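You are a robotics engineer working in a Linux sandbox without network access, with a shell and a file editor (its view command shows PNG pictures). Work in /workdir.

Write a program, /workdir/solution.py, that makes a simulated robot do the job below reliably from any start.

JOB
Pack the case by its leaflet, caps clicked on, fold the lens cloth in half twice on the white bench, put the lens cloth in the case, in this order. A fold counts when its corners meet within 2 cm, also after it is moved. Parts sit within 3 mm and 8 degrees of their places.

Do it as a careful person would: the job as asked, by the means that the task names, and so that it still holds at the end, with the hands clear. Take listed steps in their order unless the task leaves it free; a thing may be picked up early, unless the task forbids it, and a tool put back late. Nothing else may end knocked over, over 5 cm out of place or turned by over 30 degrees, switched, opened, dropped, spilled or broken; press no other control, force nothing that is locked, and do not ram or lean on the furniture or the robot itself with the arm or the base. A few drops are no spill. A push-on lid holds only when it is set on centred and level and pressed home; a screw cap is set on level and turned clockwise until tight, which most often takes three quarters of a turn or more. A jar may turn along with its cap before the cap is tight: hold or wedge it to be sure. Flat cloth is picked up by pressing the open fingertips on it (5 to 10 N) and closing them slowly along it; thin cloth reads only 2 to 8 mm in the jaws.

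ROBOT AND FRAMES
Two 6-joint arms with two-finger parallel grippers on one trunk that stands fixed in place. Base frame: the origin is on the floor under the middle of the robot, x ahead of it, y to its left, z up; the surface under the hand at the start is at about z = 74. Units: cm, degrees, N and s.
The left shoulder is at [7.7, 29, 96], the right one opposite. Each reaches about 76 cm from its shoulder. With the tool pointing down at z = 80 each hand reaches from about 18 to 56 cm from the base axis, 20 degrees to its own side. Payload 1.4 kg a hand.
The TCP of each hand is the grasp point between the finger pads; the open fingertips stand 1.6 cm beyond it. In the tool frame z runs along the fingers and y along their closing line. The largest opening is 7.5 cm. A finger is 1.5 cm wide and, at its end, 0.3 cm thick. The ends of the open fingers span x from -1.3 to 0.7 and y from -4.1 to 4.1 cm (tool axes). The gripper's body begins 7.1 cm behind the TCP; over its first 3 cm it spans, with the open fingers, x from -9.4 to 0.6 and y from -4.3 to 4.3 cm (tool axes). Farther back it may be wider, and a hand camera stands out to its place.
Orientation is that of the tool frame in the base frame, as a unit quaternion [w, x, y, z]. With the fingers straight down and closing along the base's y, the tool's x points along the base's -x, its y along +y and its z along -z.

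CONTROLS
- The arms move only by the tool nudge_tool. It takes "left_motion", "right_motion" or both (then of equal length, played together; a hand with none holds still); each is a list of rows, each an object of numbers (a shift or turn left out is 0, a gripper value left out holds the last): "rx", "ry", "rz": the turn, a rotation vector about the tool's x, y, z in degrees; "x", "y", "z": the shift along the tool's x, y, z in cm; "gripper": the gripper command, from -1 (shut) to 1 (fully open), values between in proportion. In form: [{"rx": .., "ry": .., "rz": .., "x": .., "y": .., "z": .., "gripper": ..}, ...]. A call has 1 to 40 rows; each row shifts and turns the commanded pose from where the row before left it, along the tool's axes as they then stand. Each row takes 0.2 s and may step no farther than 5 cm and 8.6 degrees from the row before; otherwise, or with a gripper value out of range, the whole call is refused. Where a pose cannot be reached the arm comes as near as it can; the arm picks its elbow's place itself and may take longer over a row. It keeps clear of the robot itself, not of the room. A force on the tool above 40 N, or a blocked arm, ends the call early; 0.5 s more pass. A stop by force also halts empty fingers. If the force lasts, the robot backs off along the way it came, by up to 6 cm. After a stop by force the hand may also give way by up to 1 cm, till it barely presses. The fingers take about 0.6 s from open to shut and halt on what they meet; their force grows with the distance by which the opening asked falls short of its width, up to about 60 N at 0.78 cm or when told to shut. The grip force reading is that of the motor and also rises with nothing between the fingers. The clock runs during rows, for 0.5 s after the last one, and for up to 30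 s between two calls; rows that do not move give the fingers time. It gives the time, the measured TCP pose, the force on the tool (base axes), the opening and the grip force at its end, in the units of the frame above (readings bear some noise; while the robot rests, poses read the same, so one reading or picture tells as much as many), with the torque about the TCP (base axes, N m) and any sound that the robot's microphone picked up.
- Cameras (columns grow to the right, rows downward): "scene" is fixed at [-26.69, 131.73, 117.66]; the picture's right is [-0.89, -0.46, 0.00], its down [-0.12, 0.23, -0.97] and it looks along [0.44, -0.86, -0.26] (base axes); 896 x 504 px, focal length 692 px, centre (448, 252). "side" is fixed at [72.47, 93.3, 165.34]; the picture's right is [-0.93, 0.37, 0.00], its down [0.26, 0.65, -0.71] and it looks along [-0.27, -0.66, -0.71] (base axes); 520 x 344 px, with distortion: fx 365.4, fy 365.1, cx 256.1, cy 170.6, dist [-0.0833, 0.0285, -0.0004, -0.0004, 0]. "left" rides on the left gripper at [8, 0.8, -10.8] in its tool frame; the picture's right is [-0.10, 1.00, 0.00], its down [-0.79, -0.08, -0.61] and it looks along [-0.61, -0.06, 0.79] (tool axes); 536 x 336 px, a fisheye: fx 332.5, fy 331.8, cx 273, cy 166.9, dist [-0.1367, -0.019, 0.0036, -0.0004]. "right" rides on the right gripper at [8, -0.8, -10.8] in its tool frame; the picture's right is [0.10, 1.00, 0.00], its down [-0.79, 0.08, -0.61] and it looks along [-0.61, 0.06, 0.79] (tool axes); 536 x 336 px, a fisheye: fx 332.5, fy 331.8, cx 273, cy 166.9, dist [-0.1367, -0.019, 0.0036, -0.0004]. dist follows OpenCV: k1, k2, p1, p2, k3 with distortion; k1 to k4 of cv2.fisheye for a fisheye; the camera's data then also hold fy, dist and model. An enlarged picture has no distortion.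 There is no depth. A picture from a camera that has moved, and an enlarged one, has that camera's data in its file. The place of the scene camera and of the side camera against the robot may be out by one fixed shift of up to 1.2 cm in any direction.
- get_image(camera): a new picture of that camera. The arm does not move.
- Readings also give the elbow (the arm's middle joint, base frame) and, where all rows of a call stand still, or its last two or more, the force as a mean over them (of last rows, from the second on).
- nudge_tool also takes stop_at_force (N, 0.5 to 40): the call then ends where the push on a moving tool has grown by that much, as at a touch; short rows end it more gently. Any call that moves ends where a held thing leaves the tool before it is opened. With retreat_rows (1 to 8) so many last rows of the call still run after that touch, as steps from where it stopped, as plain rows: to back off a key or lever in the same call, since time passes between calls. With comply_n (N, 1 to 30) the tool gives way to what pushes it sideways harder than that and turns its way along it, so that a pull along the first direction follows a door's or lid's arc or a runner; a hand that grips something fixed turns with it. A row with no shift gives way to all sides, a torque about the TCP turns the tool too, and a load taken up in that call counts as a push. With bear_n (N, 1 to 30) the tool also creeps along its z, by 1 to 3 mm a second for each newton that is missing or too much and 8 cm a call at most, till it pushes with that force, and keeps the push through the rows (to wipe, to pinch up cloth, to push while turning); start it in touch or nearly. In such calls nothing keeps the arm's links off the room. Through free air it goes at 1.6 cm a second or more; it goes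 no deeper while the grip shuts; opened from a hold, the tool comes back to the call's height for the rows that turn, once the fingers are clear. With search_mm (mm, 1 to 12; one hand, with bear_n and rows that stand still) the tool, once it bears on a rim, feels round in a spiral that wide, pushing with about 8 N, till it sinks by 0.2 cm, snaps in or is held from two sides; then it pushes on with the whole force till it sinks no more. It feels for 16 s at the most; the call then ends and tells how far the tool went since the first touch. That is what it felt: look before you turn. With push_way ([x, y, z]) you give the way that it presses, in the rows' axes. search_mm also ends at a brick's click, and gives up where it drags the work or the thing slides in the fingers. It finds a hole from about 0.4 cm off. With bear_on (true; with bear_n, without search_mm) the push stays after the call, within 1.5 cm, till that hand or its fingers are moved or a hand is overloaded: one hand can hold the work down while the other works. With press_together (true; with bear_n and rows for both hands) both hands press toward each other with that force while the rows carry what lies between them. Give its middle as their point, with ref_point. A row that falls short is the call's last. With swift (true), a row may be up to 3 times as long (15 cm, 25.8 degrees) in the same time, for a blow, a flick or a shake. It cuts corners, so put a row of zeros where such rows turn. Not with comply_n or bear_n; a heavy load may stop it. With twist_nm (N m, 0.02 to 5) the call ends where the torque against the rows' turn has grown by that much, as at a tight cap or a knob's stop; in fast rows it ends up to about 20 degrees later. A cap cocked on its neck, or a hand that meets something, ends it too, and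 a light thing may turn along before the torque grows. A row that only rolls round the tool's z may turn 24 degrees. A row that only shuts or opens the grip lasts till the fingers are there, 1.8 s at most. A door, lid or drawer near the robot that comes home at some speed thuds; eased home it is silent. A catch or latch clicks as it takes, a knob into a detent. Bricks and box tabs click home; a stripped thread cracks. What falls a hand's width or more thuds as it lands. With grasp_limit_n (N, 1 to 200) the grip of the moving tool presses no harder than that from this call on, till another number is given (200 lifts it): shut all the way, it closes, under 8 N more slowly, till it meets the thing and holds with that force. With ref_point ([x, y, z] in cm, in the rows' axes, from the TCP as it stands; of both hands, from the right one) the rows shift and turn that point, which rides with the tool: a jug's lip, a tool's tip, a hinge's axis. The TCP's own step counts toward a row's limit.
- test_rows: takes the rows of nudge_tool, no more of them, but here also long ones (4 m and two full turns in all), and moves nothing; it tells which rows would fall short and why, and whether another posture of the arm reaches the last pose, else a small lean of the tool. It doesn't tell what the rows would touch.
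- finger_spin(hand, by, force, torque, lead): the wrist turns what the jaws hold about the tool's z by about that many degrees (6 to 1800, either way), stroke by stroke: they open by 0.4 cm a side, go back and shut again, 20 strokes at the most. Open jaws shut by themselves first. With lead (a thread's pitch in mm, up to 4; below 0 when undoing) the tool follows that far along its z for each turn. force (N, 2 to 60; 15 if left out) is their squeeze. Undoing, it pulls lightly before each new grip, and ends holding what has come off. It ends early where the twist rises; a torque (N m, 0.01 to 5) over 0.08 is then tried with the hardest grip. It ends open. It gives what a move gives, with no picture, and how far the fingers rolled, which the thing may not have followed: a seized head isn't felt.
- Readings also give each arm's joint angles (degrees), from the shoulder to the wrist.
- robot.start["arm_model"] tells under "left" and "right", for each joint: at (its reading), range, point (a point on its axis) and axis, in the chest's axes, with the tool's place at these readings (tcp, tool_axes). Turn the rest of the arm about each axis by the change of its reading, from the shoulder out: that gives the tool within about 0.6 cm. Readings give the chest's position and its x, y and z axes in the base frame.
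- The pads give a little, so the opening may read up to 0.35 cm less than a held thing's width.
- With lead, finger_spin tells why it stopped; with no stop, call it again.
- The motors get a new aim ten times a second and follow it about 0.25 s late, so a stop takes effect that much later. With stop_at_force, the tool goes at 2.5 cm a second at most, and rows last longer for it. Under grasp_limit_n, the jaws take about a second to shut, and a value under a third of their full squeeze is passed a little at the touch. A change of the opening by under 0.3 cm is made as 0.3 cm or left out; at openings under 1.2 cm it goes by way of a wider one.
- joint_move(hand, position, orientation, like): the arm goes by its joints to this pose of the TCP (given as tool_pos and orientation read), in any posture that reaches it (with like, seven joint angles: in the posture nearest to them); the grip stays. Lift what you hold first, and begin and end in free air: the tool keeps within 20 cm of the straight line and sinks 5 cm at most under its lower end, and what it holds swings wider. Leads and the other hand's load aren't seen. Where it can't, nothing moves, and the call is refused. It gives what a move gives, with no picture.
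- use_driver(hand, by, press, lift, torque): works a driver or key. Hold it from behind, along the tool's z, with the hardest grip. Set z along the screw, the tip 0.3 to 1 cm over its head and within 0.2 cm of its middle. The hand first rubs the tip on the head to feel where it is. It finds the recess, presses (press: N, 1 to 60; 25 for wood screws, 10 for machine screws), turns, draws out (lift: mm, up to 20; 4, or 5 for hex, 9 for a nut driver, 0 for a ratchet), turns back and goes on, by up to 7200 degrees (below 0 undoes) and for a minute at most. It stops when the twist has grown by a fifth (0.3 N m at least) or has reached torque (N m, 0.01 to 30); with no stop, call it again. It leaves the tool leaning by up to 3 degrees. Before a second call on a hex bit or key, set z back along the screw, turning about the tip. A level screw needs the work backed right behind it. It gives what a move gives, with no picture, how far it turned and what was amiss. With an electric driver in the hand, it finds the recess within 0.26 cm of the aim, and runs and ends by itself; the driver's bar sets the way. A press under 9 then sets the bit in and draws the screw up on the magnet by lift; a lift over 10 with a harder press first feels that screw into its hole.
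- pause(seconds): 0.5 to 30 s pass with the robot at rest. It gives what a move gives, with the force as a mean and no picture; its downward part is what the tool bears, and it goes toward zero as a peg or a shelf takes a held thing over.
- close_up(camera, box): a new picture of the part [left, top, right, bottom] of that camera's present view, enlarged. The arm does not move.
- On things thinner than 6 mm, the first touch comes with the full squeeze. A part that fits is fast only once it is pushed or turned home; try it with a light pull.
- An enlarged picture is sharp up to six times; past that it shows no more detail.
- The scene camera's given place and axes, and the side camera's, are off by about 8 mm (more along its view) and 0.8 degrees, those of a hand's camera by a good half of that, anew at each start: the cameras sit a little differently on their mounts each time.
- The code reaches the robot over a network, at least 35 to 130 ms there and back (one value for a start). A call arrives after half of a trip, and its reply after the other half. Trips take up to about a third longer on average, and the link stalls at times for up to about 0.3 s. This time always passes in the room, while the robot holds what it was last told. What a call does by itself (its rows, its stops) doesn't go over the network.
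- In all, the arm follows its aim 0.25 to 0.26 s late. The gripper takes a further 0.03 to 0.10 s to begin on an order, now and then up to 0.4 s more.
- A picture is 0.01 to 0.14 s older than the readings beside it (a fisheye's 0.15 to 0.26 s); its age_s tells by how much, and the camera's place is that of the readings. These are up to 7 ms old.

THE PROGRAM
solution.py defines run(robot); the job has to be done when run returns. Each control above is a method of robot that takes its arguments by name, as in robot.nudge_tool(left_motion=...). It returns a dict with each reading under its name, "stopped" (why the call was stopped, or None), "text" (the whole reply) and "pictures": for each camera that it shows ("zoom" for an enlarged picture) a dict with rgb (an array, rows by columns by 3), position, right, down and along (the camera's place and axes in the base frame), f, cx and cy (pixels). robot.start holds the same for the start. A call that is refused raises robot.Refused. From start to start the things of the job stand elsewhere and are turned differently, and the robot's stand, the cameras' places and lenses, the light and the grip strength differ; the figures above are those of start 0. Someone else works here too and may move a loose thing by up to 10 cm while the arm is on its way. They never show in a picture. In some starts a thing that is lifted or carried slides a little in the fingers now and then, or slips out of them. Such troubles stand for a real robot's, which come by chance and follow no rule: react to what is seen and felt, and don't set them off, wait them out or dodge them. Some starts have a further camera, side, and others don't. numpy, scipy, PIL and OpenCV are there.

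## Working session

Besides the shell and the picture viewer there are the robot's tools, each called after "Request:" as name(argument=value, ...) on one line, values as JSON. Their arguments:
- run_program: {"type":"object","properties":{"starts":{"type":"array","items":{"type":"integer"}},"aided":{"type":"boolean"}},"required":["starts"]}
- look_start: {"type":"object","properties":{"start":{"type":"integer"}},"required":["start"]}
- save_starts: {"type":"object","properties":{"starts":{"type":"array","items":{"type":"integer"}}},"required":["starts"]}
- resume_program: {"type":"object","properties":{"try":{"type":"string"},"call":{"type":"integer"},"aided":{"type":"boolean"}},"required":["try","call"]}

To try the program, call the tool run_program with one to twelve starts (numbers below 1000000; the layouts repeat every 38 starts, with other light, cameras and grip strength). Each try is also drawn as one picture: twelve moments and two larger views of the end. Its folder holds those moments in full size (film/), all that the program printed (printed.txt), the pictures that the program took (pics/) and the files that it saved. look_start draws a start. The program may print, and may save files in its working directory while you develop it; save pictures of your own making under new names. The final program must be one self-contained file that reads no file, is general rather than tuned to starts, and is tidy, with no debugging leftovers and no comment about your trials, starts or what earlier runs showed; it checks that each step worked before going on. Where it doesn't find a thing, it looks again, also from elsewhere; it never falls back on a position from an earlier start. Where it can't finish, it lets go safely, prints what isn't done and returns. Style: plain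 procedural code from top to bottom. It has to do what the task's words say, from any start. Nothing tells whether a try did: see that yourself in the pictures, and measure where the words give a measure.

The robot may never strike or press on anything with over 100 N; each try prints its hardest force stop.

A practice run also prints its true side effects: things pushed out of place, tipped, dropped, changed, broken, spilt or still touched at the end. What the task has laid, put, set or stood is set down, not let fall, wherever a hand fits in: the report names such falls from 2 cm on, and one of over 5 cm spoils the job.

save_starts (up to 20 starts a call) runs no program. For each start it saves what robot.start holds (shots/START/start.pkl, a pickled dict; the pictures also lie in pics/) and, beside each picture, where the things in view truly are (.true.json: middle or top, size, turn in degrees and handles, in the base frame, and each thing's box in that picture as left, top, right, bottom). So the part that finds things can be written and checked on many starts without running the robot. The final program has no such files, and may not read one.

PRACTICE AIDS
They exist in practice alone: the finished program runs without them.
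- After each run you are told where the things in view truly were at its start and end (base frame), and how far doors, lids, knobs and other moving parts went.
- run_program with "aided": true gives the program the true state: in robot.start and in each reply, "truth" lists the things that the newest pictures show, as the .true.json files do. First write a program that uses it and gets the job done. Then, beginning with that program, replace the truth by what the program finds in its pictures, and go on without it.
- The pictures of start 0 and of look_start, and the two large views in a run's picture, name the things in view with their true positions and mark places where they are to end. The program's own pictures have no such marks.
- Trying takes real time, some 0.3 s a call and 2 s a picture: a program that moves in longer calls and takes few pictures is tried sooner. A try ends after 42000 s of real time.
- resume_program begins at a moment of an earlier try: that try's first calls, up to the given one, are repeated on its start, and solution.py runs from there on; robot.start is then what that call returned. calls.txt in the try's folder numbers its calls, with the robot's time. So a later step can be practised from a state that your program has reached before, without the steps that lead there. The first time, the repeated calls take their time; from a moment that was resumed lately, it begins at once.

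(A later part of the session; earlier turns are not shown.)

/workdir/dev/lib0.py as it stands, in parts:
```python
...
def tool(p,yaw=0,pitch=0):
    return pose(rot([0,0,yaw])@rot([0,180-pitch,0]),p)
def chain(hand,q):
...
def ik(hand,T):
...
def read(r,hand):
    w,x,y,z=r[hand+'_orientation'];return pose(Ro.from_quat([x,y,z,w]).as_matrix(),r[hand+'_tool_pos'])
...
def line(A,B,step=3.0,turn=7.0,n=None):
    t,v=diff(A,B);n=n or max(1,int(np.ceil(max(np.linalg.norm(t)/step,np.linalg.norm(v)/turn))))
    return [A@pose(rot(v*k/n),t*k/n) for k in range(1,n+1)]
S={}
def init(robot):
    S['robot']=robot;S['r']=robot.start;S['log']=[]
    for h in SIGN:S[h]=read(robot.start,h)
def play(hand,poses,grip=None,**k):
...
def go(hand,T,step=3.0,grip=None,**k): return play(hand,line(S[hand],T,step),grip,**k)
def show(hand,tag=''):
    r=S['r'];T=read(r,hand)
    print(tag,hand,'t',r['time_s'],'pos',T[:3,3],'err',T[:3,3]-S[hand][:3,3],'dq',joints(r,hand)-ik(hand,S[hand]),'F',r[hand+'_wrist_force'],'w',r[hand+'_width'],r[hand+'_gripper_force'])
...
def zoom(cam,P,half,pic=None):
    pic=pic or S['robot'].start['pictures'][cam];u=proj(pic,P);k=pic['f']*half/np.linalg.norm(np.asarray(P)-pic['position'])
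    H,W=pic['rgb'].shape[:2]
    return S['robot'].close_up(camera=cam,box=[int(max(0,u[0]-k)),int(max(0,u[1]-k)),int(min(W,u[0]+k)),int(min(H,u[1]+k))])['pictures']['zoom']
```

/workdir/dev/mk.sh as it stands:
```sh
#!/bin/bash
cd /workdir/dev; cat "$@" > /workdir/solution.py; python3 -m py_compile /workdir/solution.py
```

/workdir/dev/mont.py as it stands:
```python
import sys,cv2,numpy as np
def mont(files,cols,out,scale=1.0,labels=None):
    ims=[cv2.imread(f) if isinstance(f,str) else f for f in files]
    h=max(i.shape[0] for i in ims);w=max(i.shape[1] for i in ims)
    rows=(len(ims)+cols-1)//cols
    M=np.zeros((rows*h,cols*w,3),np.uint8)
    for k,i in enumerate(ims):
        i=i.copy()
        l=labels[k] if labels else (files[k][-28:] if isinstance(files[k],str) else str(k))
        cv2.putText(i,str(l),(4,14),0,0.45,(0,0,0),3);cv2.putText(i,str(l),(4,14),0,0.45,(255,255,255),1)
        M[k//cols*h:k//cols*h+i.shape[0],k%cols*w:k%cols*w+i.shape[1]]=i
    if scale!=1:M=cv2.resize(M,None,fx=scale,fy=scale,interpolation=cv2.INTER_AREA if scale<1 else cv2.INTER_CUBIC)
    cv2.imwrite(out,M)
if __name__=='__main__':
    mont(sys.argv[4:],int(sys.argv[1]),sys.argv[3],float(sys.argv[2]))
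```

Request:
run_program(starts=[4,2,3,21], aided=true)

```text
start 4: the program ran to its end; ended at 102 s after 88 calls; force stops 0; side effects: none; picture: runs/008_start4/film.png
truly, at the start (base frame, cm): polish tin middle [31.2, -34.3, 75.6], turned -82.0 degrees; eye loupe middle [37.9, -22.4, 75.8], turned -93.0 degrees; lens brush middle [37.7, -28.2, 77.8], turned 51.0 degrees; dust blower middle [34.0, -43.2, 78.6], turned 106.0 degrees; swab tube middle [38.0, -8.8, 77.5], turned -84.0 degrees; lens cleaner middle [29.7, -26.4, 78.1], turned -116.0 degrees; cleaner cap middle [36.3, -3.0, 75.3], turned 171.0 degrees; swab cap middle [28.4, -4.0, 74.7], turned -64.0 degrees; polish cap middle [29.4, -19.3, 74.6], turned -78.0 degrees; lens cloth middle [47.6, 25.7, 74.0], its own corners [[33.2, 40.5, 74.1], [32.8, 12.4, 74.1], [61.1, 11.4, 74.1], [61.6, 39.5, 74.1]], 100% lying open; white bench top [59.0, -1.5, 74.0], turned -90.0 degrees; case top [53.0, -25.9, 74.5], turned -90.0 degrees; blue case middle [53.0, -19.5, 75.2], turned -90.0 degrees
truly, at the end (base frame, cm): polish tin middle [31.2, -34.3, 75.6], turned -82.0 degrees; eye loupe middle [37.9, -22.4, 75.8], turned -93.0 degrees; lens brush middle [37.7, -28.2, 77.8], turned 51.0 degrees; dust blower middle [34.0, -43.2, 78.6], turned 106.0 degrees; swab tube middle [38.0, -8.8, 77.5], turned -84.0 degrees; lens cleaner middle [29.7, -26.4, 78.1], turned -116.0 degrees; cleaner cap middle [36.3, -3.0, 75.3], turned 171.0 degrees; swab cap middle [28.4, -4.0, 74.7], turned -64.0 degrees; polish cap middle [29.4, -19.3, 74.6], turned -78.0 degrees; lens cloth middle [47.6, 25.7, 74.0], its own corners [[33.2, 40.5, 74.1], [32.8, 12.4, 74.1], [61.1, 11.4, 74.1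], [61.6, 39.5, 74.1]], 100% lying open; white bench top [59.0, -1.5, 74.0], turned -90.0 degrees; case top [53.0, -25.9, 74.5], turned -90.0 degrees
r [ 0.02  0.12 -0.28] dq [ 0.41  0.22  0.36 -0.53  1.02  0.46] F [-5.1, -1.1, -1.2] w 7.52 0.0
 right t 42.5 pos [ 42.59 -10.35  91.79] err [-0.2   0.06 -0.61] dq [ 0.13  1.   -0.25  0.37 -0.2  -0.15] F [3.1, 1.4, 0.3] w 7.52 0.0
 right t 45.1 pos [ 45.61 -10.94  87.67] err [-0.08  0.25  0.58] dq [ 0.37 -0.47 -0.48  0.68 -0.05 -0.45] F [-0.9, 0.2, 1.0] w 7.52 0.0
 right t 47.6 pos [47.95 -4.05 88.85] err [0.11 0.17 0.43] dq [ 0.02 -0.72  0.48 -0.78 -0.15 -0.33] F [-4.1, -2.7, 0.5] w 7.52 0.0
 right t 50.3 pos [46.43 -8.99 89.78] err [0.12 0.13 0.23] dq [ 0.34 -0.51  0.48 -0.72  0.7   0.41] F [-4.6, -2.5, -1.0] w 7.52 0.1
 left t 60.2 pos [41.14 -3.37 88.08] err [-0.3   0.34  0.3 ] dq [-0.23 -0.93  0.62  0.75 -0.46  0.29] F [-2.7, 3.3, -0.1] w 7.52 0.1
 left t 63.5 pos [47.2   2.22 88.97] err [ 0.08 -0.08  0.5 ] dq [ 0.07 -0.77  0.42 -0.41  0.27  0.44] F [-5.9, 3.7, -0.5] w 7.52 0.1
 left t 66.4 pos [48.87 -2.5  89.48] err [0.22 0.01 0.67] dq [-0.26 -1.61  1.68 -1.56 -0.31 -0.16] F [-6.7, 5.9, -1.7] w 7.52 0.0
 left t 69.3 pos [37.63 -7.83 87.02] err [-0.07  0.22 -0.73] dq [-0.31  1.16 -0.73  0.98 -0.56 -0.27] F [2.8, -4.3, 0.0] w 7.52 0.1
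 left t 71.6 pos [42.95 -7.11 87.81] err [ 0.25 -0.08  0.59] dq [ 0.07 -0.89  0.57 -0.94  0.88  0.35] F [-3.6, 5.5, -0.2] w 7.52 0.0
 left t 73.9 pos [ 38.16 -10.47  88.54] err [ 0.02 -0.1   0.57] dq [-0.02 -0.94  0.43 -0.46 -0.31 -0.28] F [-0.9, 1.4, 0.6] w 7.52 0.0
 left t 76.8 pos [41.44 -6.31 88.1 ] err [-0.21  0.23 -1.17] dq [ 0.1   1.32 -0.01  0.41  0.59  0.69] F [2.2, -2.6, -1.0] w 7.52 0.1
 left t 80.5 pos [49.5   2.11 87.8 ] err [0.06 0.01 0.51] dq [ 0.11 -1.33  1.34 -1.2   0.48  0.82] F [-6.6, 2.6, -1.1] w 7.52 0.0
 left t 84.0 pos [40.53 -6.43 86.95] err [-0.1   0.15 -0.74] dq [-0.23  0.93 -0.35  0.5  -0.66 -0.24] F [2.9, -3.4, -0.3] w 7.52 0.0
 left t 86.7 pos [47.61 -2.41 88.14] err [0.23 0.04 0.49] dq [-0.05 -0.85  0.62 -0.87  0.52  0.56] F [-6.0, 3.3, -1.6] w 7.52 0.0
 left t 89.6 pos [48.69  4.74 86.81] err [ 0.21 -0.04 -0.64] dq [ 0.12  0.84  0.01 -0.98  0.6   0.62] F [3.1, -1.4, -1.4] w 7.52 0.1
 left t 92.8 pos [45.4  -4.49 90.61] err [ 0.15 -0.06  0.56] dq [-0.18 -1.08  0.93 -0.95 -0.45 -0.31] F [-4.2, 4.6, -1.7] w 7.52 0.0
 left t 95.3 pos [43.79  0.56 88.38] err [-0.09  0.15 -0.64] dq [ 0.08  1.01 -0.56  0.74  0.59  0.3 ] F [4.3, -3.5, -0.1] w 7.52 0.1
 left t 97.9 pos [40.37 -5.3  88.27] err [-0.15  0.28  0.36] dq [-0.23 -0.81  0.39  0.54 -0.35 -0.29] F [-1.3, 2.0, 0.8] w 7.52 0.1
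81.73231244087219

start 2: the program ran to its end; ended at 112 s after 88 calls; force stops 0; side effects: none; picture: runs/008_start2/film.png
truly, at the start (base frame, cm): polish tin middle [32.6, -22.6, 75.6], turned 166.0 degrees; eye loupe middle [41.4, -40.7, 75.8], turned 97.0 degrees; lens brush middle [21.5, -10.8, 77.8], turned -116.0 degrees; dust blower middle [25.6, -33.8, 78.6], turned 62.0 degrees; swab tube middle [23.6, 0.8, 77.5], turned -37.0 degrees; lens cleaner middle [33.2, -13.3, 78.1], turned -110.0 degrees; cleaner cap middle [32.9, 4.2, 75.3], turned -62.0 degrees; swab cap middle [28.1, -8.2, 74.7], turned 176.0 degrees; polish cap middle [24.5, -19.0, 74.6], turned 15.0 degrees; lens cloth middle [42.8, 28.2, 74.0], its own corners [[23.9, 36.8, 74.1], [33.8, 10.5, 74.1], [60.5, 19.9, 74.1], [50.7, 46.2, 74.1]], 100% lying open; white bench top [54.0, 3.5, 74.0], turned -90.0 degrees; case top [48.0, -20.9, 74.5], turned -90.0 degrees; blue case middle [48.0, -14.5, 75.2], turned -90.0 degrees; leaflet middle [74.6, -13.3, 87.3], turned -86.0 degrees
truly, at the end (base frame, cm): polish tin middle [32.6, -22.6, 75.6], turned 166.0 degrees; eye loupe middle [41.4, -40.7, 75.8], turned 97.0 degrees; lens brush middle [21.5, -10.8, 77.8], turned -116.0 degrees; dust blower middle [25.6, -33.8, 78.6], turned 62.0 degrees; swab tube middle [23.6, 0.8, 77.5], turned -37.0 degrees; lens cleaner middle [33.2, -13.3, 78.1], turned -110.0 degrees; cleaner cap middle [32.9, 4.2, 75.3], turned -62.0 degrees; swab cap middle [28.1, -8.2, 74.7], turned 176.0 degrees; polish cap middle [24.5, -19.0, 74.6], turned 15.0 degrees; lens cloth middle [42.8, 28.2, 74.0], its own corners [[23.9, 36.8, 74.1], [33.8, 10.5, 74.1], [60.5, 19.9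, 74.1], [50.7, 46.2, 74.1]], 100% lying open; white bench top [54.0, 3.5, 74.0], turned -90.0 degrees; case top [48.0, -20.9, 74.5], turned -90.0 degrees
 ] err [ 0.05 -0.04  0.16] dq [-0.19 -0.73  0.66 -0.8  -0.25 -0.52] F [-2.0, -3.0, -1.6] w 7.49 0.1
 right t 44.9 pos [46.02 -4.66 87.58] err [0.21 0.03 0.4 ] dq [ 0.18 -1.07  1.01 -1.1   0.67 -0.29] F [-6.5, -4.0, -1.5] w 7.49 0.1
 right t 47.1 pos [43.5  -7.   86.91] err [ 0.08 -0.05 -0.47] dq [-0.32  1.26 -0.88  0.58 -0.5   0.16] F [4.8, 3.1, 0.3] w 7.49 0.0
 right t 50.7 pos [42.23 -9.89 88.71] err [-0.09 -0.05 -1.01] dq [ 0.14  1.27  0.29 -0.46  0.56  0.54] F [-0.3, 0.4, -1.8] w 7.49 0.0
 right t 53.6 pos [37.88 -5.33 91.8 ] err [ 0.09  0.08 -0.6 ] dq [-0.    0.98 -0.1  -0.34 -0.03 -0.17] F [3.6, 1.9, 0.4] w 7.49 0.1
 left t 63.3 pos [42.63 -3.36 87.58] err [0.16 0.15 0.49] dq [-0.27 -0.92  0.61 -0.34  0.21  0.64] F [-2.3, 3.6, -0.3] w 7.49 0.1
 left t 65.9 pos [46.91  5.61 87.73] err [-0.06  0.07 -0.69] dq [ 0.03  1.25 -0.74  0.65  0.32  0.37] F [4.7, -2.9, -0.1] w 7.49 0.1
 left t 68.5 pos [42.56 -0.65 89.91] err [0.13 0.05 0.36] dq [-0.37 -0.5   0.14 -0.14 -0.72 -0.5 ] F [-5.6, 4.4, -1.5] w 7.49 0.1
 left t 71.9 pos [38.96 -6.8  89.41] err [0.1  0.   0.18] dq [-0.13 -0.31  0.23 -0.36 -0.39 -0.62] F [-2.2, 3.7, -1.1] w 7.49 0.0
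 left t 76.3 pos [44.95 -0.46 89.51] err [-0.17 -0.13 -0.05] dq [ 0.37 -0.49  1.04 -0.85  0.39  0.63] F [-4.4, 2.6, -1.7] w 7.49 0.1
 left t 79.0 pos [42.44  0.35 90.87] err [0.04 0.04 0.37] dq [-0.24 -0.8   0.58 -0.37 -0.58 -0.51] F [-2.9, 3.0, -0.7] w 7.49 0.2
 left t 81.8 pos [36.42  1.27 87.38] err [-0.02 -0.02 -0.4 ] dq [-0.33  0.95 -0.76  0.73 -0.91 -0.5 ] F [3.5, -2.3, -1.2] w 7.49 0.1
 left t 85.0 pos [42.03  7.25 88.67] err [-0.09 -0.05  0.2 ] dq [ 0.21 -0.56  0.45 -0.38  0.38  0.52] F [-5.1, 1.2, -1.2] w 7.49 0.0
 left t 89.6 pos [ 31.81 -12.24  88.43] err [-0.01  0.13  0.5 ] dq [-0.24 -1.54  1.58 -0.85 -0.65 -0.58] F [-2.2, 7.6, -0.3] w 7.49 0.0
 left t 94.8 pos [49.75  4.09 88.76] err [-0.21 -0.06  0.4 ] dq [ 0.26 -1.12  1.25 -0.6   0.41  0.92] F [-6.8, 3.1, -1.3] w 7.49 0.1
 left t 97.8 pos [44.73 -2.61 87.16] err [-0.39  0.36 -0.5 ] dq [-0.17 -0.18  1.31  0.01 -0.6  -0.52] F [-0.8, 1.8, -1.0] w 7.49 0.0
 left t 101.0 pos [38.8  -5.57 90.77] err [-0.    0.    0.25] dq [-0.15 -0.34 -0.04  0.02 -0.38 -0.47] F [-3.9, 6.7, -2.5] w 7.49 0.0
 left t 104.0 pos [43.51  2.42 88.29] err [-0.14 -0.07 -0.52] dq [ 0.26  0.99 -0.62  0.62  0.53  0.68] F [5.3, -3.8, 0.8] w 7.49 0.2
 left t 107.5 pos [38.57 -3.39 90.24] err [0.03 0.1  0.41] dq [-0.26 -0.7   0.24 -0.04 -0.45 -0.44] F [-4.1, 4.7, -0.6] w 7.49 0.0
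86.12434005737305

start 3: the program ran to its end; ended at 98 s after 88 calls; force stops 0; side effects: none; picture: runs/008_start3/film.png
truly, at the start (base frame, cm): polish tin middle [36.9, -25.2, 75.6], turned 74.0 degrees; eye loupe middle [28.5, -16.0, 75.8], turned 165.0 degrees; lens brush middle [30.0, -2.8, 77.8], turned -88.0 degrees; dust blower middle [41.2, -35.3, 78.6], turned -59.0 degrees; swab tube middle [30.7, -26.0, 77.5], turned 82.0 degrees; lens cleaner middle [38.5, -1.5, 78.1], turned 165.0 degrees; cleaner cap middle [30.7, 6.8, 75.3], turned -12.0 degrees; swab cap middle [35.6, -8.3, 74.7], turned -61.0 degrees; polish cap middle [35.6, -15.6, 74.6], turned 8.0 degrees; lens cloth middle [47.3, 30.1, 74.0], its own corners [[30.4, 42.0, 74.1], [35.3, 14.3, 74.1], [63.3, 18.6, 74.1], [58.5, 46.3, 74.1]], 100% lying open; white bench top [59.0, 3.5, 74.0], turned -90.0 degrees; case top [53.0, -20.9, 74.5], turned -90.0 degrees; blue case middle [53.0, -14.5, 75.2], turned -90.0 degrees; leaflet middle [76.4, -11.3, 87.3], turned -90.0 degrees
truly, at the end (base frame, cm): polish tin middle [36.9, -25.2, 75.6], turned 74.0 degrees; eye loupe middle [28.5, -16.0, 75.8], turned 165.0 degrees; lens brush middle [30.0, -2.8, 77.8], turned -88.0 degrees; dust blower middle [41.2, -35.3, 78.6], turned -59.0 degrees; swab tube middle [30.7, -26.0, 77.5], turned 82.0 degrees; lens cleaner middle [38.5, -1.5, 78.1], turned 165.0 degrees; cleaner cap middle [30.7, 6.8, 75.3], turned -12.0 degrees; swab cap middle [35.6, -8.3, 74.7], turned -61.0 degrees; polish cap middle [35.6, -15.6, 74.6], turned 8.0 degrees; lens cloth middle [47.3, 30.1, 74.0], its own corners [[30.4, 42.0, 74.1], [35.3, 14.3, 74.1], [63.3, 18.6, 74.1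], [58.5, 46.3, 74.1]], 100% lying open; white bench top [59.0, 3.5, 74.0], turned -90.0 degrees; case top [53.0, -20.9, 74.5], turned -90.0 degrees
.57 -5.73 87.74] err [-0.12  0.46  0.65] dq [ 0.49 -0.46 -0.61  0.54 -0.34 -0.21] F [0.5, 1.2, 2.0] w 7.5 0.2
 right t 38.5 pos [47.86  0.91 88.99] err [0.02 0.13 0.57] dq [ 0.03 -0.66  0.09 -0.18 -0.23 -0.29] F [-6.7, -5.5, -1.6] w 7.5 0.1
 right t 41.2 pos [46.2  -4.03 88.62] err [-0.11  0.09 -0.93] dq [ 0.33  1.29 -0.31 -0.03  0.73  0.34] F [1.8, 1.9, -1.1] w 7.5 0.0
 right t 44.5 pos [ 46.62 -11.57  88.71] err [-0.17  0.01 -0.52] dq [ 0.25  0.86 -0.39  0.56  0.61  0.41] F [6.2, 3.1, -0.1] w 7.5 0.0
 right t 46.9 pos [ 48.41 -11.49  89.48] err [-0.14 -0.09  0.31] dq [-0.21 -1.53  2.03 -1.27 -0.42  0.44] F [-6.6, -2.8, -0.7] w 7.5 0.1
 left t 56.6 pos [50.47  0.   90.08] err [0.35 0.33 0.52] dq [-0.37 -0.83  0.54 -0.5   0.62  0.45] F [-8.6, 5.6, -3.0] w 7.5 0.2
 left t 59.9 pos [41.42  1.43 87.14] err [-0.02  0.14 -0.64] dq [-0.31  1.34 -0.94  1.11 -0.79 -0.51] F [3.5, -3.0, -0.8] w 7.5 0.1
 left t 63.1 pos [47.19  7.25 88.94] err [ 0.07 -0.05  0.47] dq [ 0.15 -0.9   0.49 -0.48  0.43  0.42] F [-4.1, 1.1, 0.4] w 7.5 0.1
 left t 65.8 pos [48.72  2.49 89.31] err [ 0.07 -0.    0.5 ] dq [-0.09 -0.99  0.8  -0.61 -0.44 -0.2 ] F [-5.9, 4.5, -1.4] w 7.5 0.2
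 left t 69.1 pos [48.88  3.51 88.69] err [0.38 0.18 0.58] dq [-0.21 -0.78  0.1  -0.47  0.77  0.44] F [-4.0, 3.0, -0.8] w 7.5 0.1
 left t 73.1 pos [37.71 -2.84 87.05] err [ 0.01  0.21 -0.7 ] dq [-0.4   1.13 -0.6   0.72 -0.84 -0.72] F [3.7, -4.0, -0.8] w 7.5 0.1
 left t 75.2 pos [42.9  -2.17 87.81] err [ 0.2  -0.14  0.59] dq [ 0.15 -0.8   0.32 -0.74  0.69  0.34] F [-4.2, 4.1, 0.1] w 7.5 0.1
 left t 77.5 pos [38.14 -5.43 88.52] err [ 0.   -0.06  0.55] dq [-0.11 -0.91  0.35 -0.31 -0.45 -0.45] F [-3.2, 4.4, 0.4] w 7.5 0.0
 left t 79.7 pos [42.08 -7.88 91.02] err [-0.09 -0.25  0.85] dq [ 0.42 -1.06  0.19 -0.1   0.48  0.74] F [-6.6, 6.1, -2.1] w 7.5 0.0
 left t 82.2 pos [41.4  -1.52 88.46] err [-0.25  0.02 -0.81] dq [ 0.31  1.09 -0.34  0.48  0.45  0.63] F [3.4, -4.1, 0.4] w 7.5 0.1
 left t 85.9 pos [49.38  6.87 87.72] err [-0.06 -0.23  0.43] dq [ 0.44 -0.87  0.6  -0.66  0.45  0.72] F [-5.4, 1.4, -0.7] w 7.5 0.0
 left t 89.2 pos [40.53 -1.41 86.98] err [-0.1   0.17 -0.71] dq [-0.29  0.94 -0.19  0.36 -0.59 -0.3 ] F [3.7, -2.3, -0.1] w 7.5 0.0
 left t 91.6 pos [45.95 -4.05 88.77] err [ 0.05 -0.29  0.63] dq [ 0.41 -0.94  0.59 -0.8   0.78  0.44] F [-5.1, 3.6, -1.2] w 7.5 0.1
 left t 93.9 pos [47.17  2.65 86.98] err [-0.21  0.1  -0.67] dq [ 0.37  0.78 -0.07  0.37  1.09  0.63] F [4.9, -2.3, 0.8] w 7.5 0.1
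78.79864239692688

start 21: the program ran to its end; ended at 110 s after 88 calls; force stops 0; side effects: none; picture: runs/008_start21/film.png
truly, at the start (base frame, cm): polish tin middle [34.5, -43.2, 75.6], turned -128.0 degrees; eye loupe middle [25.2, -39.8, 75.8], turned 23.0 degrees; lens brush middle [29.3, -30.3, 77.8], turned -100.0 degrees; dust blower middle [27.9, -23.2, 78.6], turned -75.0 degrees; swab tube middle [34.2, -16.1, 77.5], turned -166.0 degrees; lens cleaner middle [31.3, 0.4, 78.1], turned -88.0 degrees; cleaner cap middle [25.1, 8.3, 75.3], turned 76.0 degrees; swab cap middle [31.9, -5.6, 74.7], turned -65.0 degrees; polish cap middle [22.1, -6.5, 74.6], turned -29.0 degrees; lens cloth middle [46.4, 22.3, 74.0], its own corners [[29.3, 33.8, 74.1], [34.7, 6.2, 74.1], [62.6, 11.2, 74.1], [57.2, 38.8, 74.1]], 100% lying open; white bench top [54.0, -1.5, 74.0], turned -90.0 degrees; case top [48.0, -25.9, 74.5], turned -90.0 degrees; blue case middle [48.0, -19.5, 75.2], turned -90.0 degrees
truly, at the end (base frame, cm): polish tin middle [34.5, -43.2, 75.6], turned -128.0 degrees; eye loupe middle [25.2, -39.8, 75.8], turned 23.0 degrees; lens brush middle [29.3, -30.3, 77.8], turned -100.0 degrees; dust blower middle [27.9, -23.2, 78.6], turned -75.0 degrees; swab tube middle [34.2, -16.1, 77.5], turned -166.0 degrees; lens cleaner middle [31.3, 0.4, 78.1], turned -88.0 degrees; cleaner cap middle [25.1, 8.3, 75.3], turned 76.0 degrees; swab cap middle [31.9, -5.6, 74.7], turned -65.0 degrees; polish cap middle [22.1, -6.5, 74.6], turned -29.0 degrees; lens cloth middle [46.4, 22.3, 74.0], its own corners [[29.3, 33.8, 74.1], [34.7, 6.2, 74.1], [62.6, 11.2, 74.1], [57.2, 38.8, 74.1]], 100% lying open; white bench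 top [54.0, -1.5, 74.0], turned -90.0 degrees; case top [48.0, -25.9, 74.5], turned -90.0 degrees; lamp hood middle [42.5, 78.0, 76.8], turned -90.0 degrees
.15 -19.42  89.57] err [ 0.37  0.23 -0.41] dq [ 0.58  1.12 -0.7  -0.5   0.92  0.47] F [2.2, 1.2, -0.4] w 7.5 0.0
 right t 47.5 pos [ 43.87 -13.9   89.68] err [0.27 0.07 0.27] dq [-0.23 -0.08 -0.57 -0.1  -0.39 -0.1 ] F [0.6, -1.8, -0.3] w 7.5 0.1
 right t 50.4 pos [ 36.57 -10.29  88.06] err [-0.09 -0.06 -0.48] dq [-0.24  0.93 -0.29  0.32 -0.66 -0.27] F [3.4, 1.7, 0.0] w 7.5 0.1
 right t 53.2 pos [45.86 -9.65 87.58] err [0.05 0.04 0.4 ] dq [ 0.42 -0.96  0.52 -0.39  0.95 -0.05] F [-6.6, -1.8, -0.7] w 7.5 0.2
 right t 55.5 pos [ 43.22 -11.78  87.05] err [-0.2   0.17 -0.33] dq [ 0.12  0.84 -0.55  0.72 -0.45  0.32] F [4.7, 2.0, 0.1] w 7.5 0.0
 left t 65.5 pos [38.9  -5.48 92.86] err [-0.14 -0.13  0.46] dq [-0.04 -1.84  2.42 -1.59 -0.54  0.63] F [-5.0, 4.8, -2.7] w 7.5 0.0
 left t 68.4 pos [46.63  0.75 87.42] err [-0.34  0.21 -1.  ] dq [0.12 0.83 0.6  0.   0.56 0.61] F [6.0, -4.4, -0.3] w 7.5 0.0
 left t 71.0 pos [45.23 -5.08 89.92] err [0.11 0.25 0.36] dq [-0.15 -1.27  1.73 -1.09  0.54  0.51] F [-5.1, 4.2, -1.4] w 7.5 0.1
 left t 74.5 pos [36.29 -3.51 87.19] err [-0.15  0.2  -0.59] dq [-0.22  0.82 -0.16  0.5  -0.6  -0.46] F [3.3, -4.2, -0.1] w 7.5 0.0
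 left t 77.9 pos [42.02  2.24 88.85] err [-0.1  -0.06  0.38] dq [ 0.26 -0.73  0.25  0.    0.41  0.45] F [-3.5, 0.7, -0.5] w 7.5 0.1
 left t 80.8 pos [43.78 -2.5  89.31] err [0.13 0.01 0.5 ] dq [-0.18 -0.65 -0.02 -0.13 -0.51 -0.44] F [-5.0, 6.1, -1.6] w 7.5 0.0
 left t 84.4 pos [43.64 -1.53 88.61] err [0.14 0.14 0.5 ] dq [-0.13 -0.91  0.49 -0.34  0.52  0.72] F [-5.8, 4.6, -1.3] w 7.5 0.0
 left t 88.5 pos [32.6  -8.1  87.21] err [-0.1  -0.05 -0.54] dq [-0.02  0.7  -0.1  -0.12 -0.41 -0.24] F [2.1, -2.2, -0.5] w 7.5 0.0
 left t 90.9 pos [37.75 -7.   87.74] err [0.05 0.03 0.52] dq [ 0.11 -1.05  0.89 -0.64  0.75  0.71] F [-4.1, 4.4, -0.9] w 7.5 0.0
 left t 93.2 pos [ 32.8  -10.51  88.54] err [-0.34 -0.14  0.57] dq [ 0.17 -0.74 -0.2   0.56 -0.69 -0.09] F [-2.9, 5.8, 0.2] w 7.5 0.1
 left t 95.6 pos [ 37.15 -12.8   90.65] err [-0.02 -0.17  0.48] dq [ 0.26 -0.74  0.36 -0.31  0.58  0.68] F [-1.5, 2.5, -0.9] w 7.5 0.1
 left t 98.3 pos [36.54 -6.63 88.35] err [-0.11 -0.09 -0.92] dq [ 0.31  1.41 -0.4   0.13  0.56  0.76] F [3.3, -4.1, -0.2] w 7.5 0.0
 left t 102.3 pos [44.27  2.06 87.59] err [-0.17 -0.04  0.3 ] dq [ 0.21 -1.13  1.16 -0.92  0.44  0.73] F [-4.6, 1.8, -0.4] w 7.5 0.0
 left t 105.8 pos [35.29 -6.42 87.1 ] err [-0.34  0.16 -0.59] dq [ 0.14  0.28  0.58 -0.12 -0.31 -0.37] F [0.9, -0.6, -0.6] w 7.5 0.1
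84.29787111282349
```

```bash
cd /workdir; ls runs; R=$(ls -d runs/* | tail -1); cut -c1-220 $R/printed.txt; python3 dev/mont.py 5 0.7 v/a.png $R/pics/*{right,left}.png
```

```text
003_start4
004_start4
005_start12
006_start4
007_start4
008_start2
008_start21
008_start3
008_start4
 right t 7.2 pos [ 47.04 -13.43  87.41] err [-0.11 -0.34  0.23] dq [-0.11 -0.46  0.19  0.45  0.65  0.33] F [-5.1, -2.7, -0.7] w 7.52 0.0
 right t 11.7 pos [47.25 -8.83 90.65] err [0.19 0.14 0.37] dq [-0.09 -0.54  0.18 -0.66 -0.54 -0.56] F [-6.3, -2.5, -1.4] w 7.52 0.0
 right t 15.2 pos [ 48.97 -12.97  91.73] err [0.13 0.2  0.34] dq [ 0.4  -0.02 -0.75  0.07  0.86  0.56] F [-7.2, -2.1, -2.2] w 7.52 0.1
 right t 18.9 pos [46.7  -9.8  87.26] err [-0.09 -0.09 -0.61] dq [-0.14  1.11 -0.58  0.53 -0.51 -0.57] F [4.6, 3.5, -0.7] w 7.52 0.1
 right t 23.6 pos [ 47.86 -14.41  87.88] err [0.08 0.09 0.34] dq [ 0.32 -0.6   0.26 -0.41  0.65  0.49] F [-4.9, -0.6, -0.8] w 7.52 0.1
 right t 25.9 pos [ 48.28 -20.21  87.51] err [-0.11 -0.1  -0.48] dq [ 0.14  0.91 -0.5   0.59  0.73  0.18] F [5.5, 0.7, -0.1] w 7.52 0.0
 right t 28.4 pos [ 48.84 -19.51  90.22] err [0.06 0.14 0.24] dq [-0.01 -0.44  0.32 -0.53 -0.33  0.54] F [-4.0, -1.4, -0.7] w 7.52 0.2
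 right t 33.4 pos [ 41.62 -10.18  88.02] err [-0.04  0.05 -0.52] dq [-0.05  0.63  0.13 -0.49 -0.33 -0.39] F [0.9, 0.1, -1.2] w 7.52 0.1
 right t 35.9 pos [ 48.49 -11.87  87.77] err [0.07 0.08 0.39] dq [ 0.48 -1.16  1.23 -1.21  1.   -0.33] F [-6.6, -3.0, -0.7] w 7.52 0.0
 right t 39.5 pos [ 47.34 -14.72  89.44] err [ 0.02  0.12 -0.28] dq [ 0.41  0.22  0.36 -0.53  1.02  0.46] F [-5.1, -1.1, -1.2] w 7.52 0.0
 right t 42.5 pos [ 42.59 -10.35  91.79] err [-0.2   0.06 -0.61] dq [ 0.13  1.   -0.25  0.37 -0.2  -0.15] F [3.1, 1.4, 0.3] w 7.52 0.0
 right t 45.1 pos [ 45.61 -10.94  87.67] err [-0.08  0.25  0.58] dq [ 0.37 -0.47 -0.48  0.68 -0.05 -0.45] F [-0.9, 0.2, 1.0] w 7.52 0.0
 right t 47.6 pos [47.95 -4.05 88.85] err [0.11 0.17 0.43] dq [ 0.02 -0.72  0.48 -0.78 -0.15 -0.33] F [-4.1, -2.7, 0.5] w 7.52 0.0
 right t 50.3 pos [46.43 -8.99 89.78] err [0.12 0.13 0.23] dq [ 0.34 -0.51  0.48 -0.72  0.7   0.41] F [-4.6, -2.5, -1.0] w 7.52 0.1
 left t 60.2 pos [41.14 -3.37 88.08] err [-0.3   0.34  0.3 ] dq [-0.23 -0.93  0.62  0.75 -0.46  0.29] F [-2.7, 3.3, -0.1] w 7.52 0.1
 left t 63.5 pos [47.2   2.22 88.97] err [ 0.08 -0.08  0.5 ] dq [ 0.07 -0.77  0.42 -0.41  0.27  0.44] F [-5.9, 3.7, -0.5] w 7.52 0.1
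 left t 66.4 pos [48.87 -2.5  89.48] err [0.22 0.01 0.67] dq [-0.26 -1.61  1.68 -1.56 -0.31 -0.16] F [-6.7, 5.9, -1.7] w 7.52 0.0
 left t 69.3 pos [37.63 -7.83 87.02] err [-0.07  0.22 -0.73] dq [-0.31  1.16 -0.73  0.98 -0.56 -0.27] F [2.8, -4.3, 0.0] w 7.52 0.1
 left t 71.6 pos [42.95 -7.11 87.81] err [ 0.25 -0.08  0.59] dq [ 0.07 -0.89  0.57 -0.94  0.88  0.35] F [-3.6, 5.5, -0.2] w 7.52 0.0
 left t 73.9 pos [ 38.16 -10.47  88.54] err [ 0.02 -0.1   0.57] dq [-0.02 -0.94  0.43 -0.46 -0.31 -0.28] F [-0.9, 1.4, 0.6] w 7.52 0.0
 left t 76.8 pos [41.44 -6.31 88.1 ] err [-0.21  0.23 -1.17] dq [ 0.1   1.32 -0.01  0.41  0.59  0.69] F [2.2, -2.6, -1.0] w 7.52 0.1
 left t 80.5 pos [49.5   2.11 87.8 ] err [0.06 0.01 0.51] dq [ 0.11 -1.33  1.34 -1.2   0.48  0.82] F [-6.6, 2.6, -1.1] w 7.52 0.0
 left t 84.0 pos [40.53 -6.43 86.95] err [-0.1   0.15 -0.74] dq [-0.23  0.93 -0.35  0.5  -0.66 -0.24] F [2.9, -3.4, -0.3] w 7.52 0.0
 left t 86.7 pos [47.61 -2.41 88.14] err [0.23 0.04 0.49] dq [-0.05 -0.85  0.62 -0.87  0.52  0.56] F [-6.0, 3.3, -1.6] w 7.52 0.0
 left t 89.6 pos [48.69  4.74 86.81] err [ 0.21 -0.04 -0.64] dq [ 0.12  0.84  0.01 -0.98  0.6   0.62] F [3.1, -1.4, -1.4] w 7.52 0.1
 left t 92.8 pos [45.4  -4.49 90.61] err [ 0.15 -0.06  0.56] dq [-0.18 -1.08  0.93 -0.95 -0.45 -0.31] F [-4.2, 4.6, -1.7] w 7.52 0.0
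 left t 95.3 pos [43.79  0.56 88.38] err [-0.09  0.15 -0.64] dq [ 0.08  1.01 -0.56  0.74  0.59  0.3 ] F [4.3, -3.5, -0.1] w 7.52 0.1
 left t 97.9 pos [40.37 -5.3  88.27] err [-0.15  0.28  0.36] dq [-0.23 -0.81  0.39  0.54 -0.35 -0.29] F [-1.3, 2.0, 0.8] w 7.52 0.1
81.73231244087219
```

View /workdir/v/a.png

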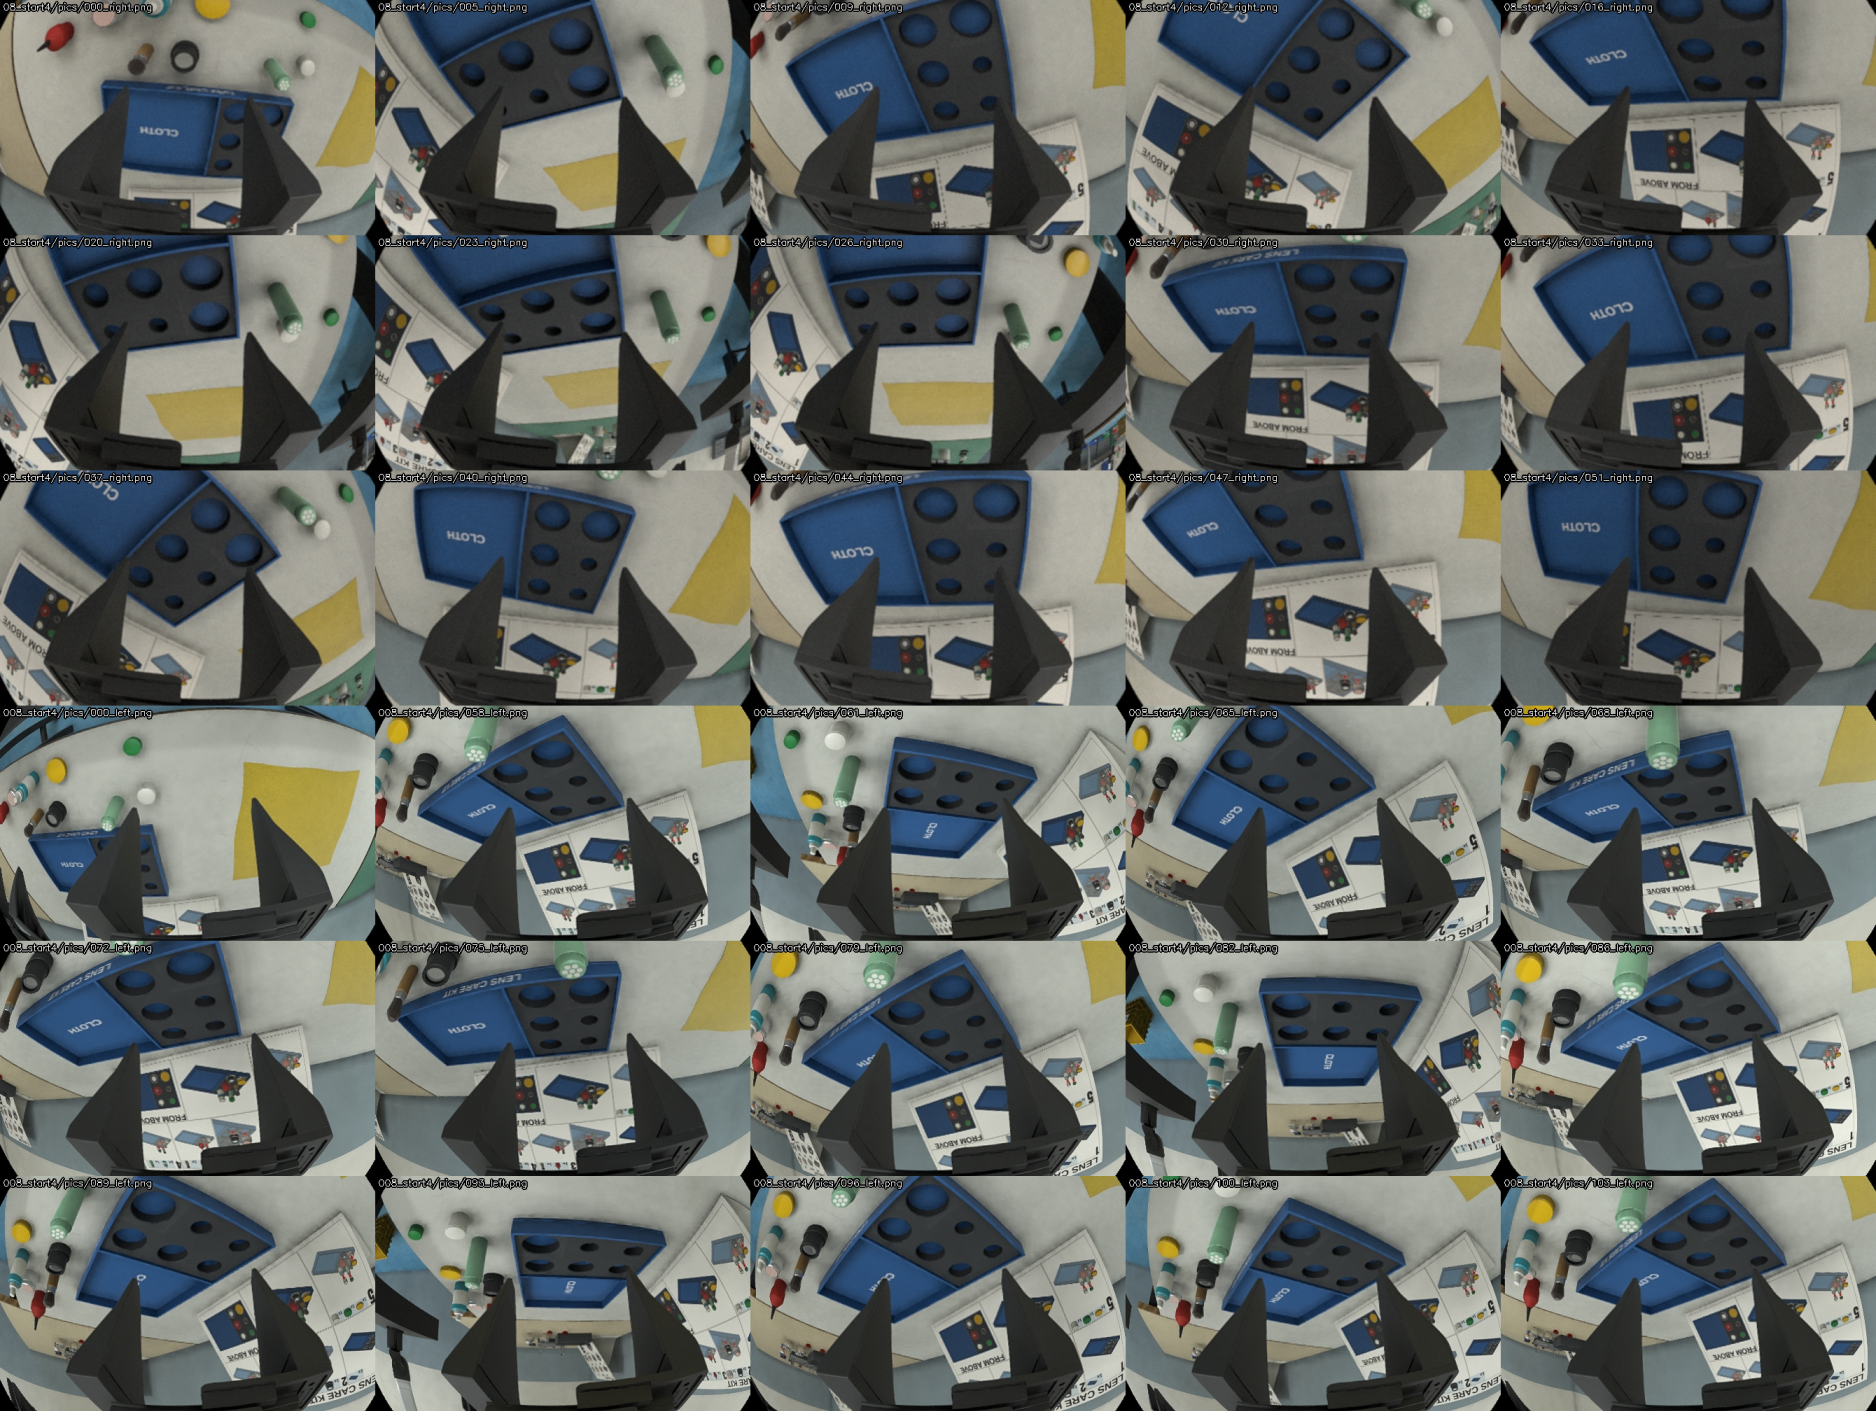

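```bash
cd /workdir/dev; cat > k1.py <<'E'
from lib0 import *
import glob
X=[];Y=[];Q=[]
for f in glob.glob('../runs/008_*/d.pkl'):
    D,log,_=pickle.load(open(f,'rb'))
    for h,T,r,pic in D:
        q=ik(h,read(r,h));Tm,P,A=chain(h,q)
        J=np.c_[np.cross(A,Tm[:3,3]-P)/100,A]
        tau=J@np.r_[r[h+'_mean force'],r[h+'_moment']]
        X.append(np.radians(q-ik(h,T)));Y.append(tau);Q.append(q)
X=np.array(X);Y=np.array(Y);Q=np.array(Q)
for j in range(6):
    k=np.linalg.lstsq(np.c_[X[:,j],np.ones(len(X))],Y[:,j],rcond=None)[0]
    print(j,k,'res Nm',np.std(Y[:,j]-k[0]*X[:,j]-k[1]),'tau sd',Y[:,j].std(),'dq sd',np.degrees(X[:,j].std()),np.percentile(Y[:,j],[2,25,50,75,98]))
print(np.linalg.lstsq(Y,np.degrees(X),rcond=None)[0].T)
print((np.degrees(X)-Y@np.linalg.lstsq(Y,np.degrees(X),rcond=None)[0]).std(0))
from PIL import Image,ImageDraw
im=Image.new('RGB',(1500,1000),'white');d=ImageDraw.Draw(im)
for j in range(6):
    ox,oy=250+500*(j%3),250+500*(j//3);sx=200/abs(X[:,j]).max();sy=200/abs(Y[:,j]).max()
    d.line([ox-220,oy,ox+220,oy],'black');d.line([ox,oy-220,ox,oy+220],'black');d.text((ox-220,oy-220),f'j{j+1} xmax {np.degrees(200/sx):.2f} ymax {200/sy:.2f}','black')
    for x,y in zip(X[:,j],Y[:,j]): d.ellipse([ox+x*sx-2,oy-y*sy-2,ox+x*sx+2,oy-y*sy+2],'red')
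im.save('../v/a.png')
E
python3 k1.py
```

```text
0 [30.17 -0.03] res Nm 0.246101838778311 tau sd 0.2784894818529932 dq sd 0.24750414935533782 [-0.59 -0.21  0.    0.2   0.55]
1 [-30.49   0.32] res Nm 0.416833033091371 tau sd 0.6377509528174246 dq sd 0.9068896622077222 [-0.71 -0.22  0.56  0.9   1.45]
2 [82.37  0.15] res Nm 1.1794766698680452 tau sd 1.5243417000699606 dq sd 0.6717063206354845 [-1.9  -1.1   1.31  1.85  2.58]
3 [-61.75   0.23] res Nm 1.047954862945341 tau sd 1.2438031403907142 dq sd 0.6216686205734668 [-1.6  -0.9   1.08  1.45  2.28]
4 [-0.06 -0.  ] res Nm 0.07935564550691263 tau sd 0.07935830960784633 dq sd 0.5741847118143107 [-0.15 -0.05 -0.01  0.06  0.13]
5 [10.69 -0.02] res Nm 0.1534197023120397 tau sd 0.17700121414734685 dq sd 0.47324482583248123 [-0.34 -0.1   0.    0.16  0.32]
[[ 0.59  0.04  0.35 -0.43  0.39 -0.32]
 [-0.09  1.04 -0.07 -1.08 -0.27  0.03]
 [-0.05  0.45  0.38 -0.33  0.08  0.47]
 [-0.38 -0.51 -0.65  0.77 -1.16  0.09]
 [ 1.9   0.31  0.35 -0.56  5.64  0.48]
 [ 0.79  0.27  0.08 -0.19  2.3   1.29]]
[0.2  0.32 0.51 0.48 0.44 0.38]
```

View /workdir/v/a.png

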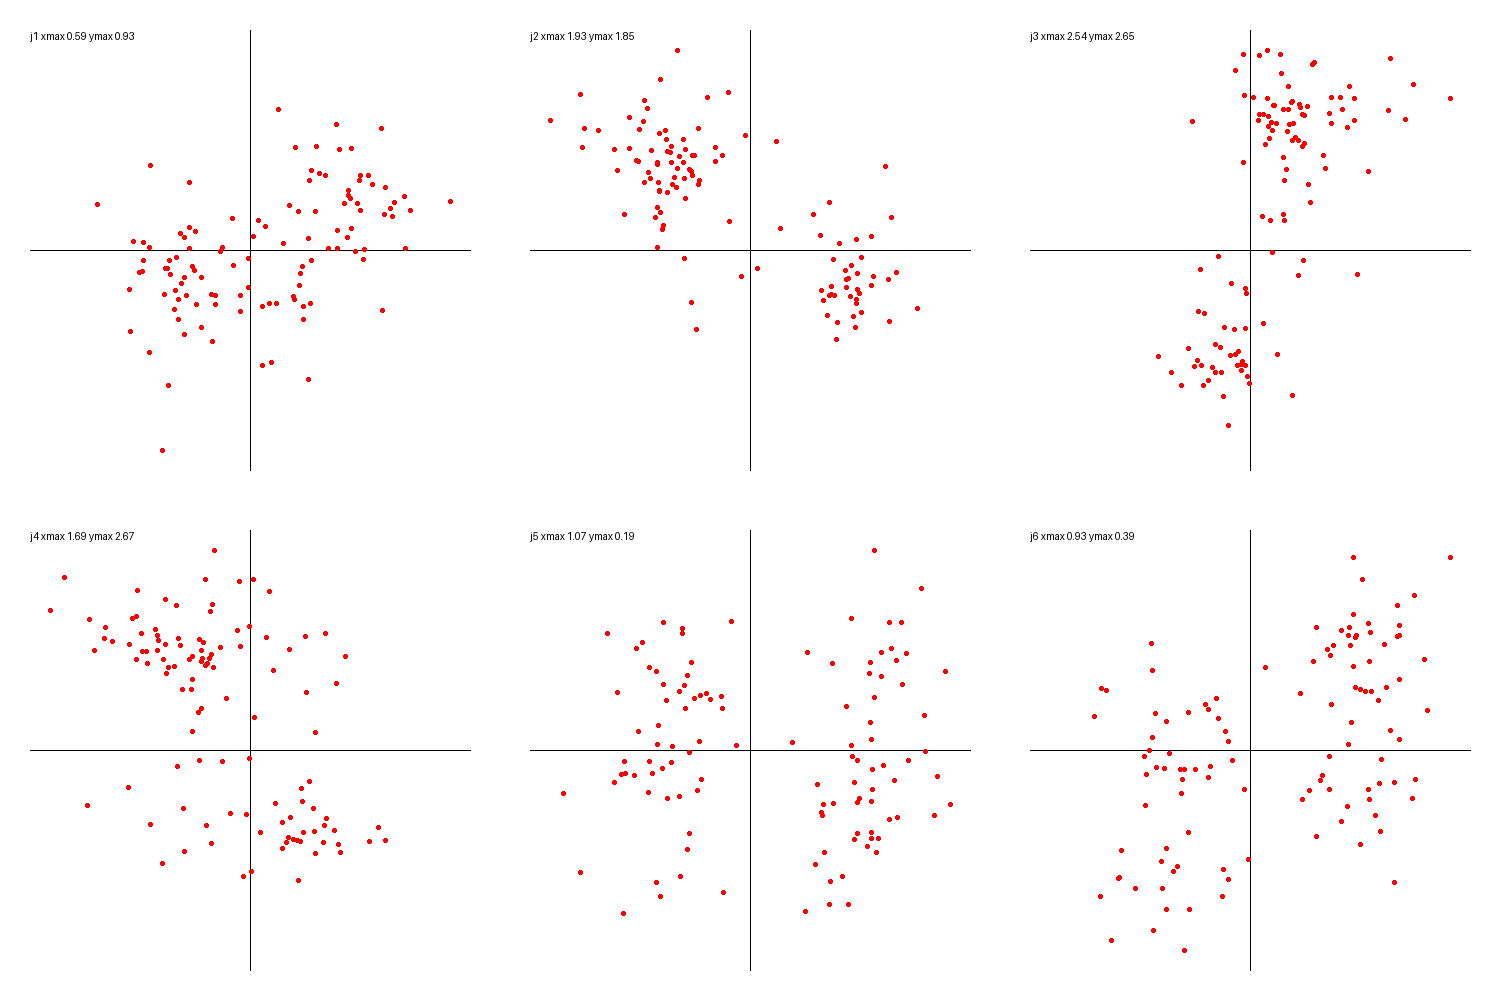

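```bash
cd /workdir/dev; cat > e4.py <<'E'
def run(robot):
    init(robot);D={}
    T={t['name']:t for t in robot.start['truth']}
    go('right',tool([28,-20,103],0,0))
    for n,t in T.items():
        if 'foot_top_z' in t: D[n]=(t,zoom('scene',t['centre'],max(3.5,t['size'][2]*.6) if n!='blue case' else 11))
    c=np.array(T['blue case']['centre'])
    D['foam']=(T['blue case'],zoom('scene',c+[0,9,0],6))
    D['leaf']=(T['blue case'],zoom('scene',c+[24,0,12],26))
    D['robot']=(T['blue case'],zoom('scene',[10,-10,90],35))
    h='right'
    for k,(p,yaw,pitch) in enumerate(((c+[-8,6,14],20,10),(c+[-8,6,14],20,10),(c+[-4,2,12],40,0),(c+[-4,2,12.5],40,0))):
        X=tool(p,yaw,pitch);q=Ro.from_matrix(X[:3,:3]).as_quat()
        S['r']=r=robot.joint_move(hand=h,position=[float(a) for a in p],orientation=[float(a) for a in np.roll(q,1)]);S[h]=X;show(h,'jm');print(r['stopped'])
        play(h,[X]);show(h)
        if k%2: continue
        pic=robot.get_image(camera=h)['pictures'][h]
        D['hand%d'%k]=(T['blue case'],zoom(h,c+[0,9,0],11,pic))
        D['handw%d'%k]=(T['blue case'],zoom(h,c+[0,3,0],20,pic))
    pickle.dump(D,open('d.pkl','wb'))
E
./mk.sh lib0.py e4.py
```

```text
(no output)
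```

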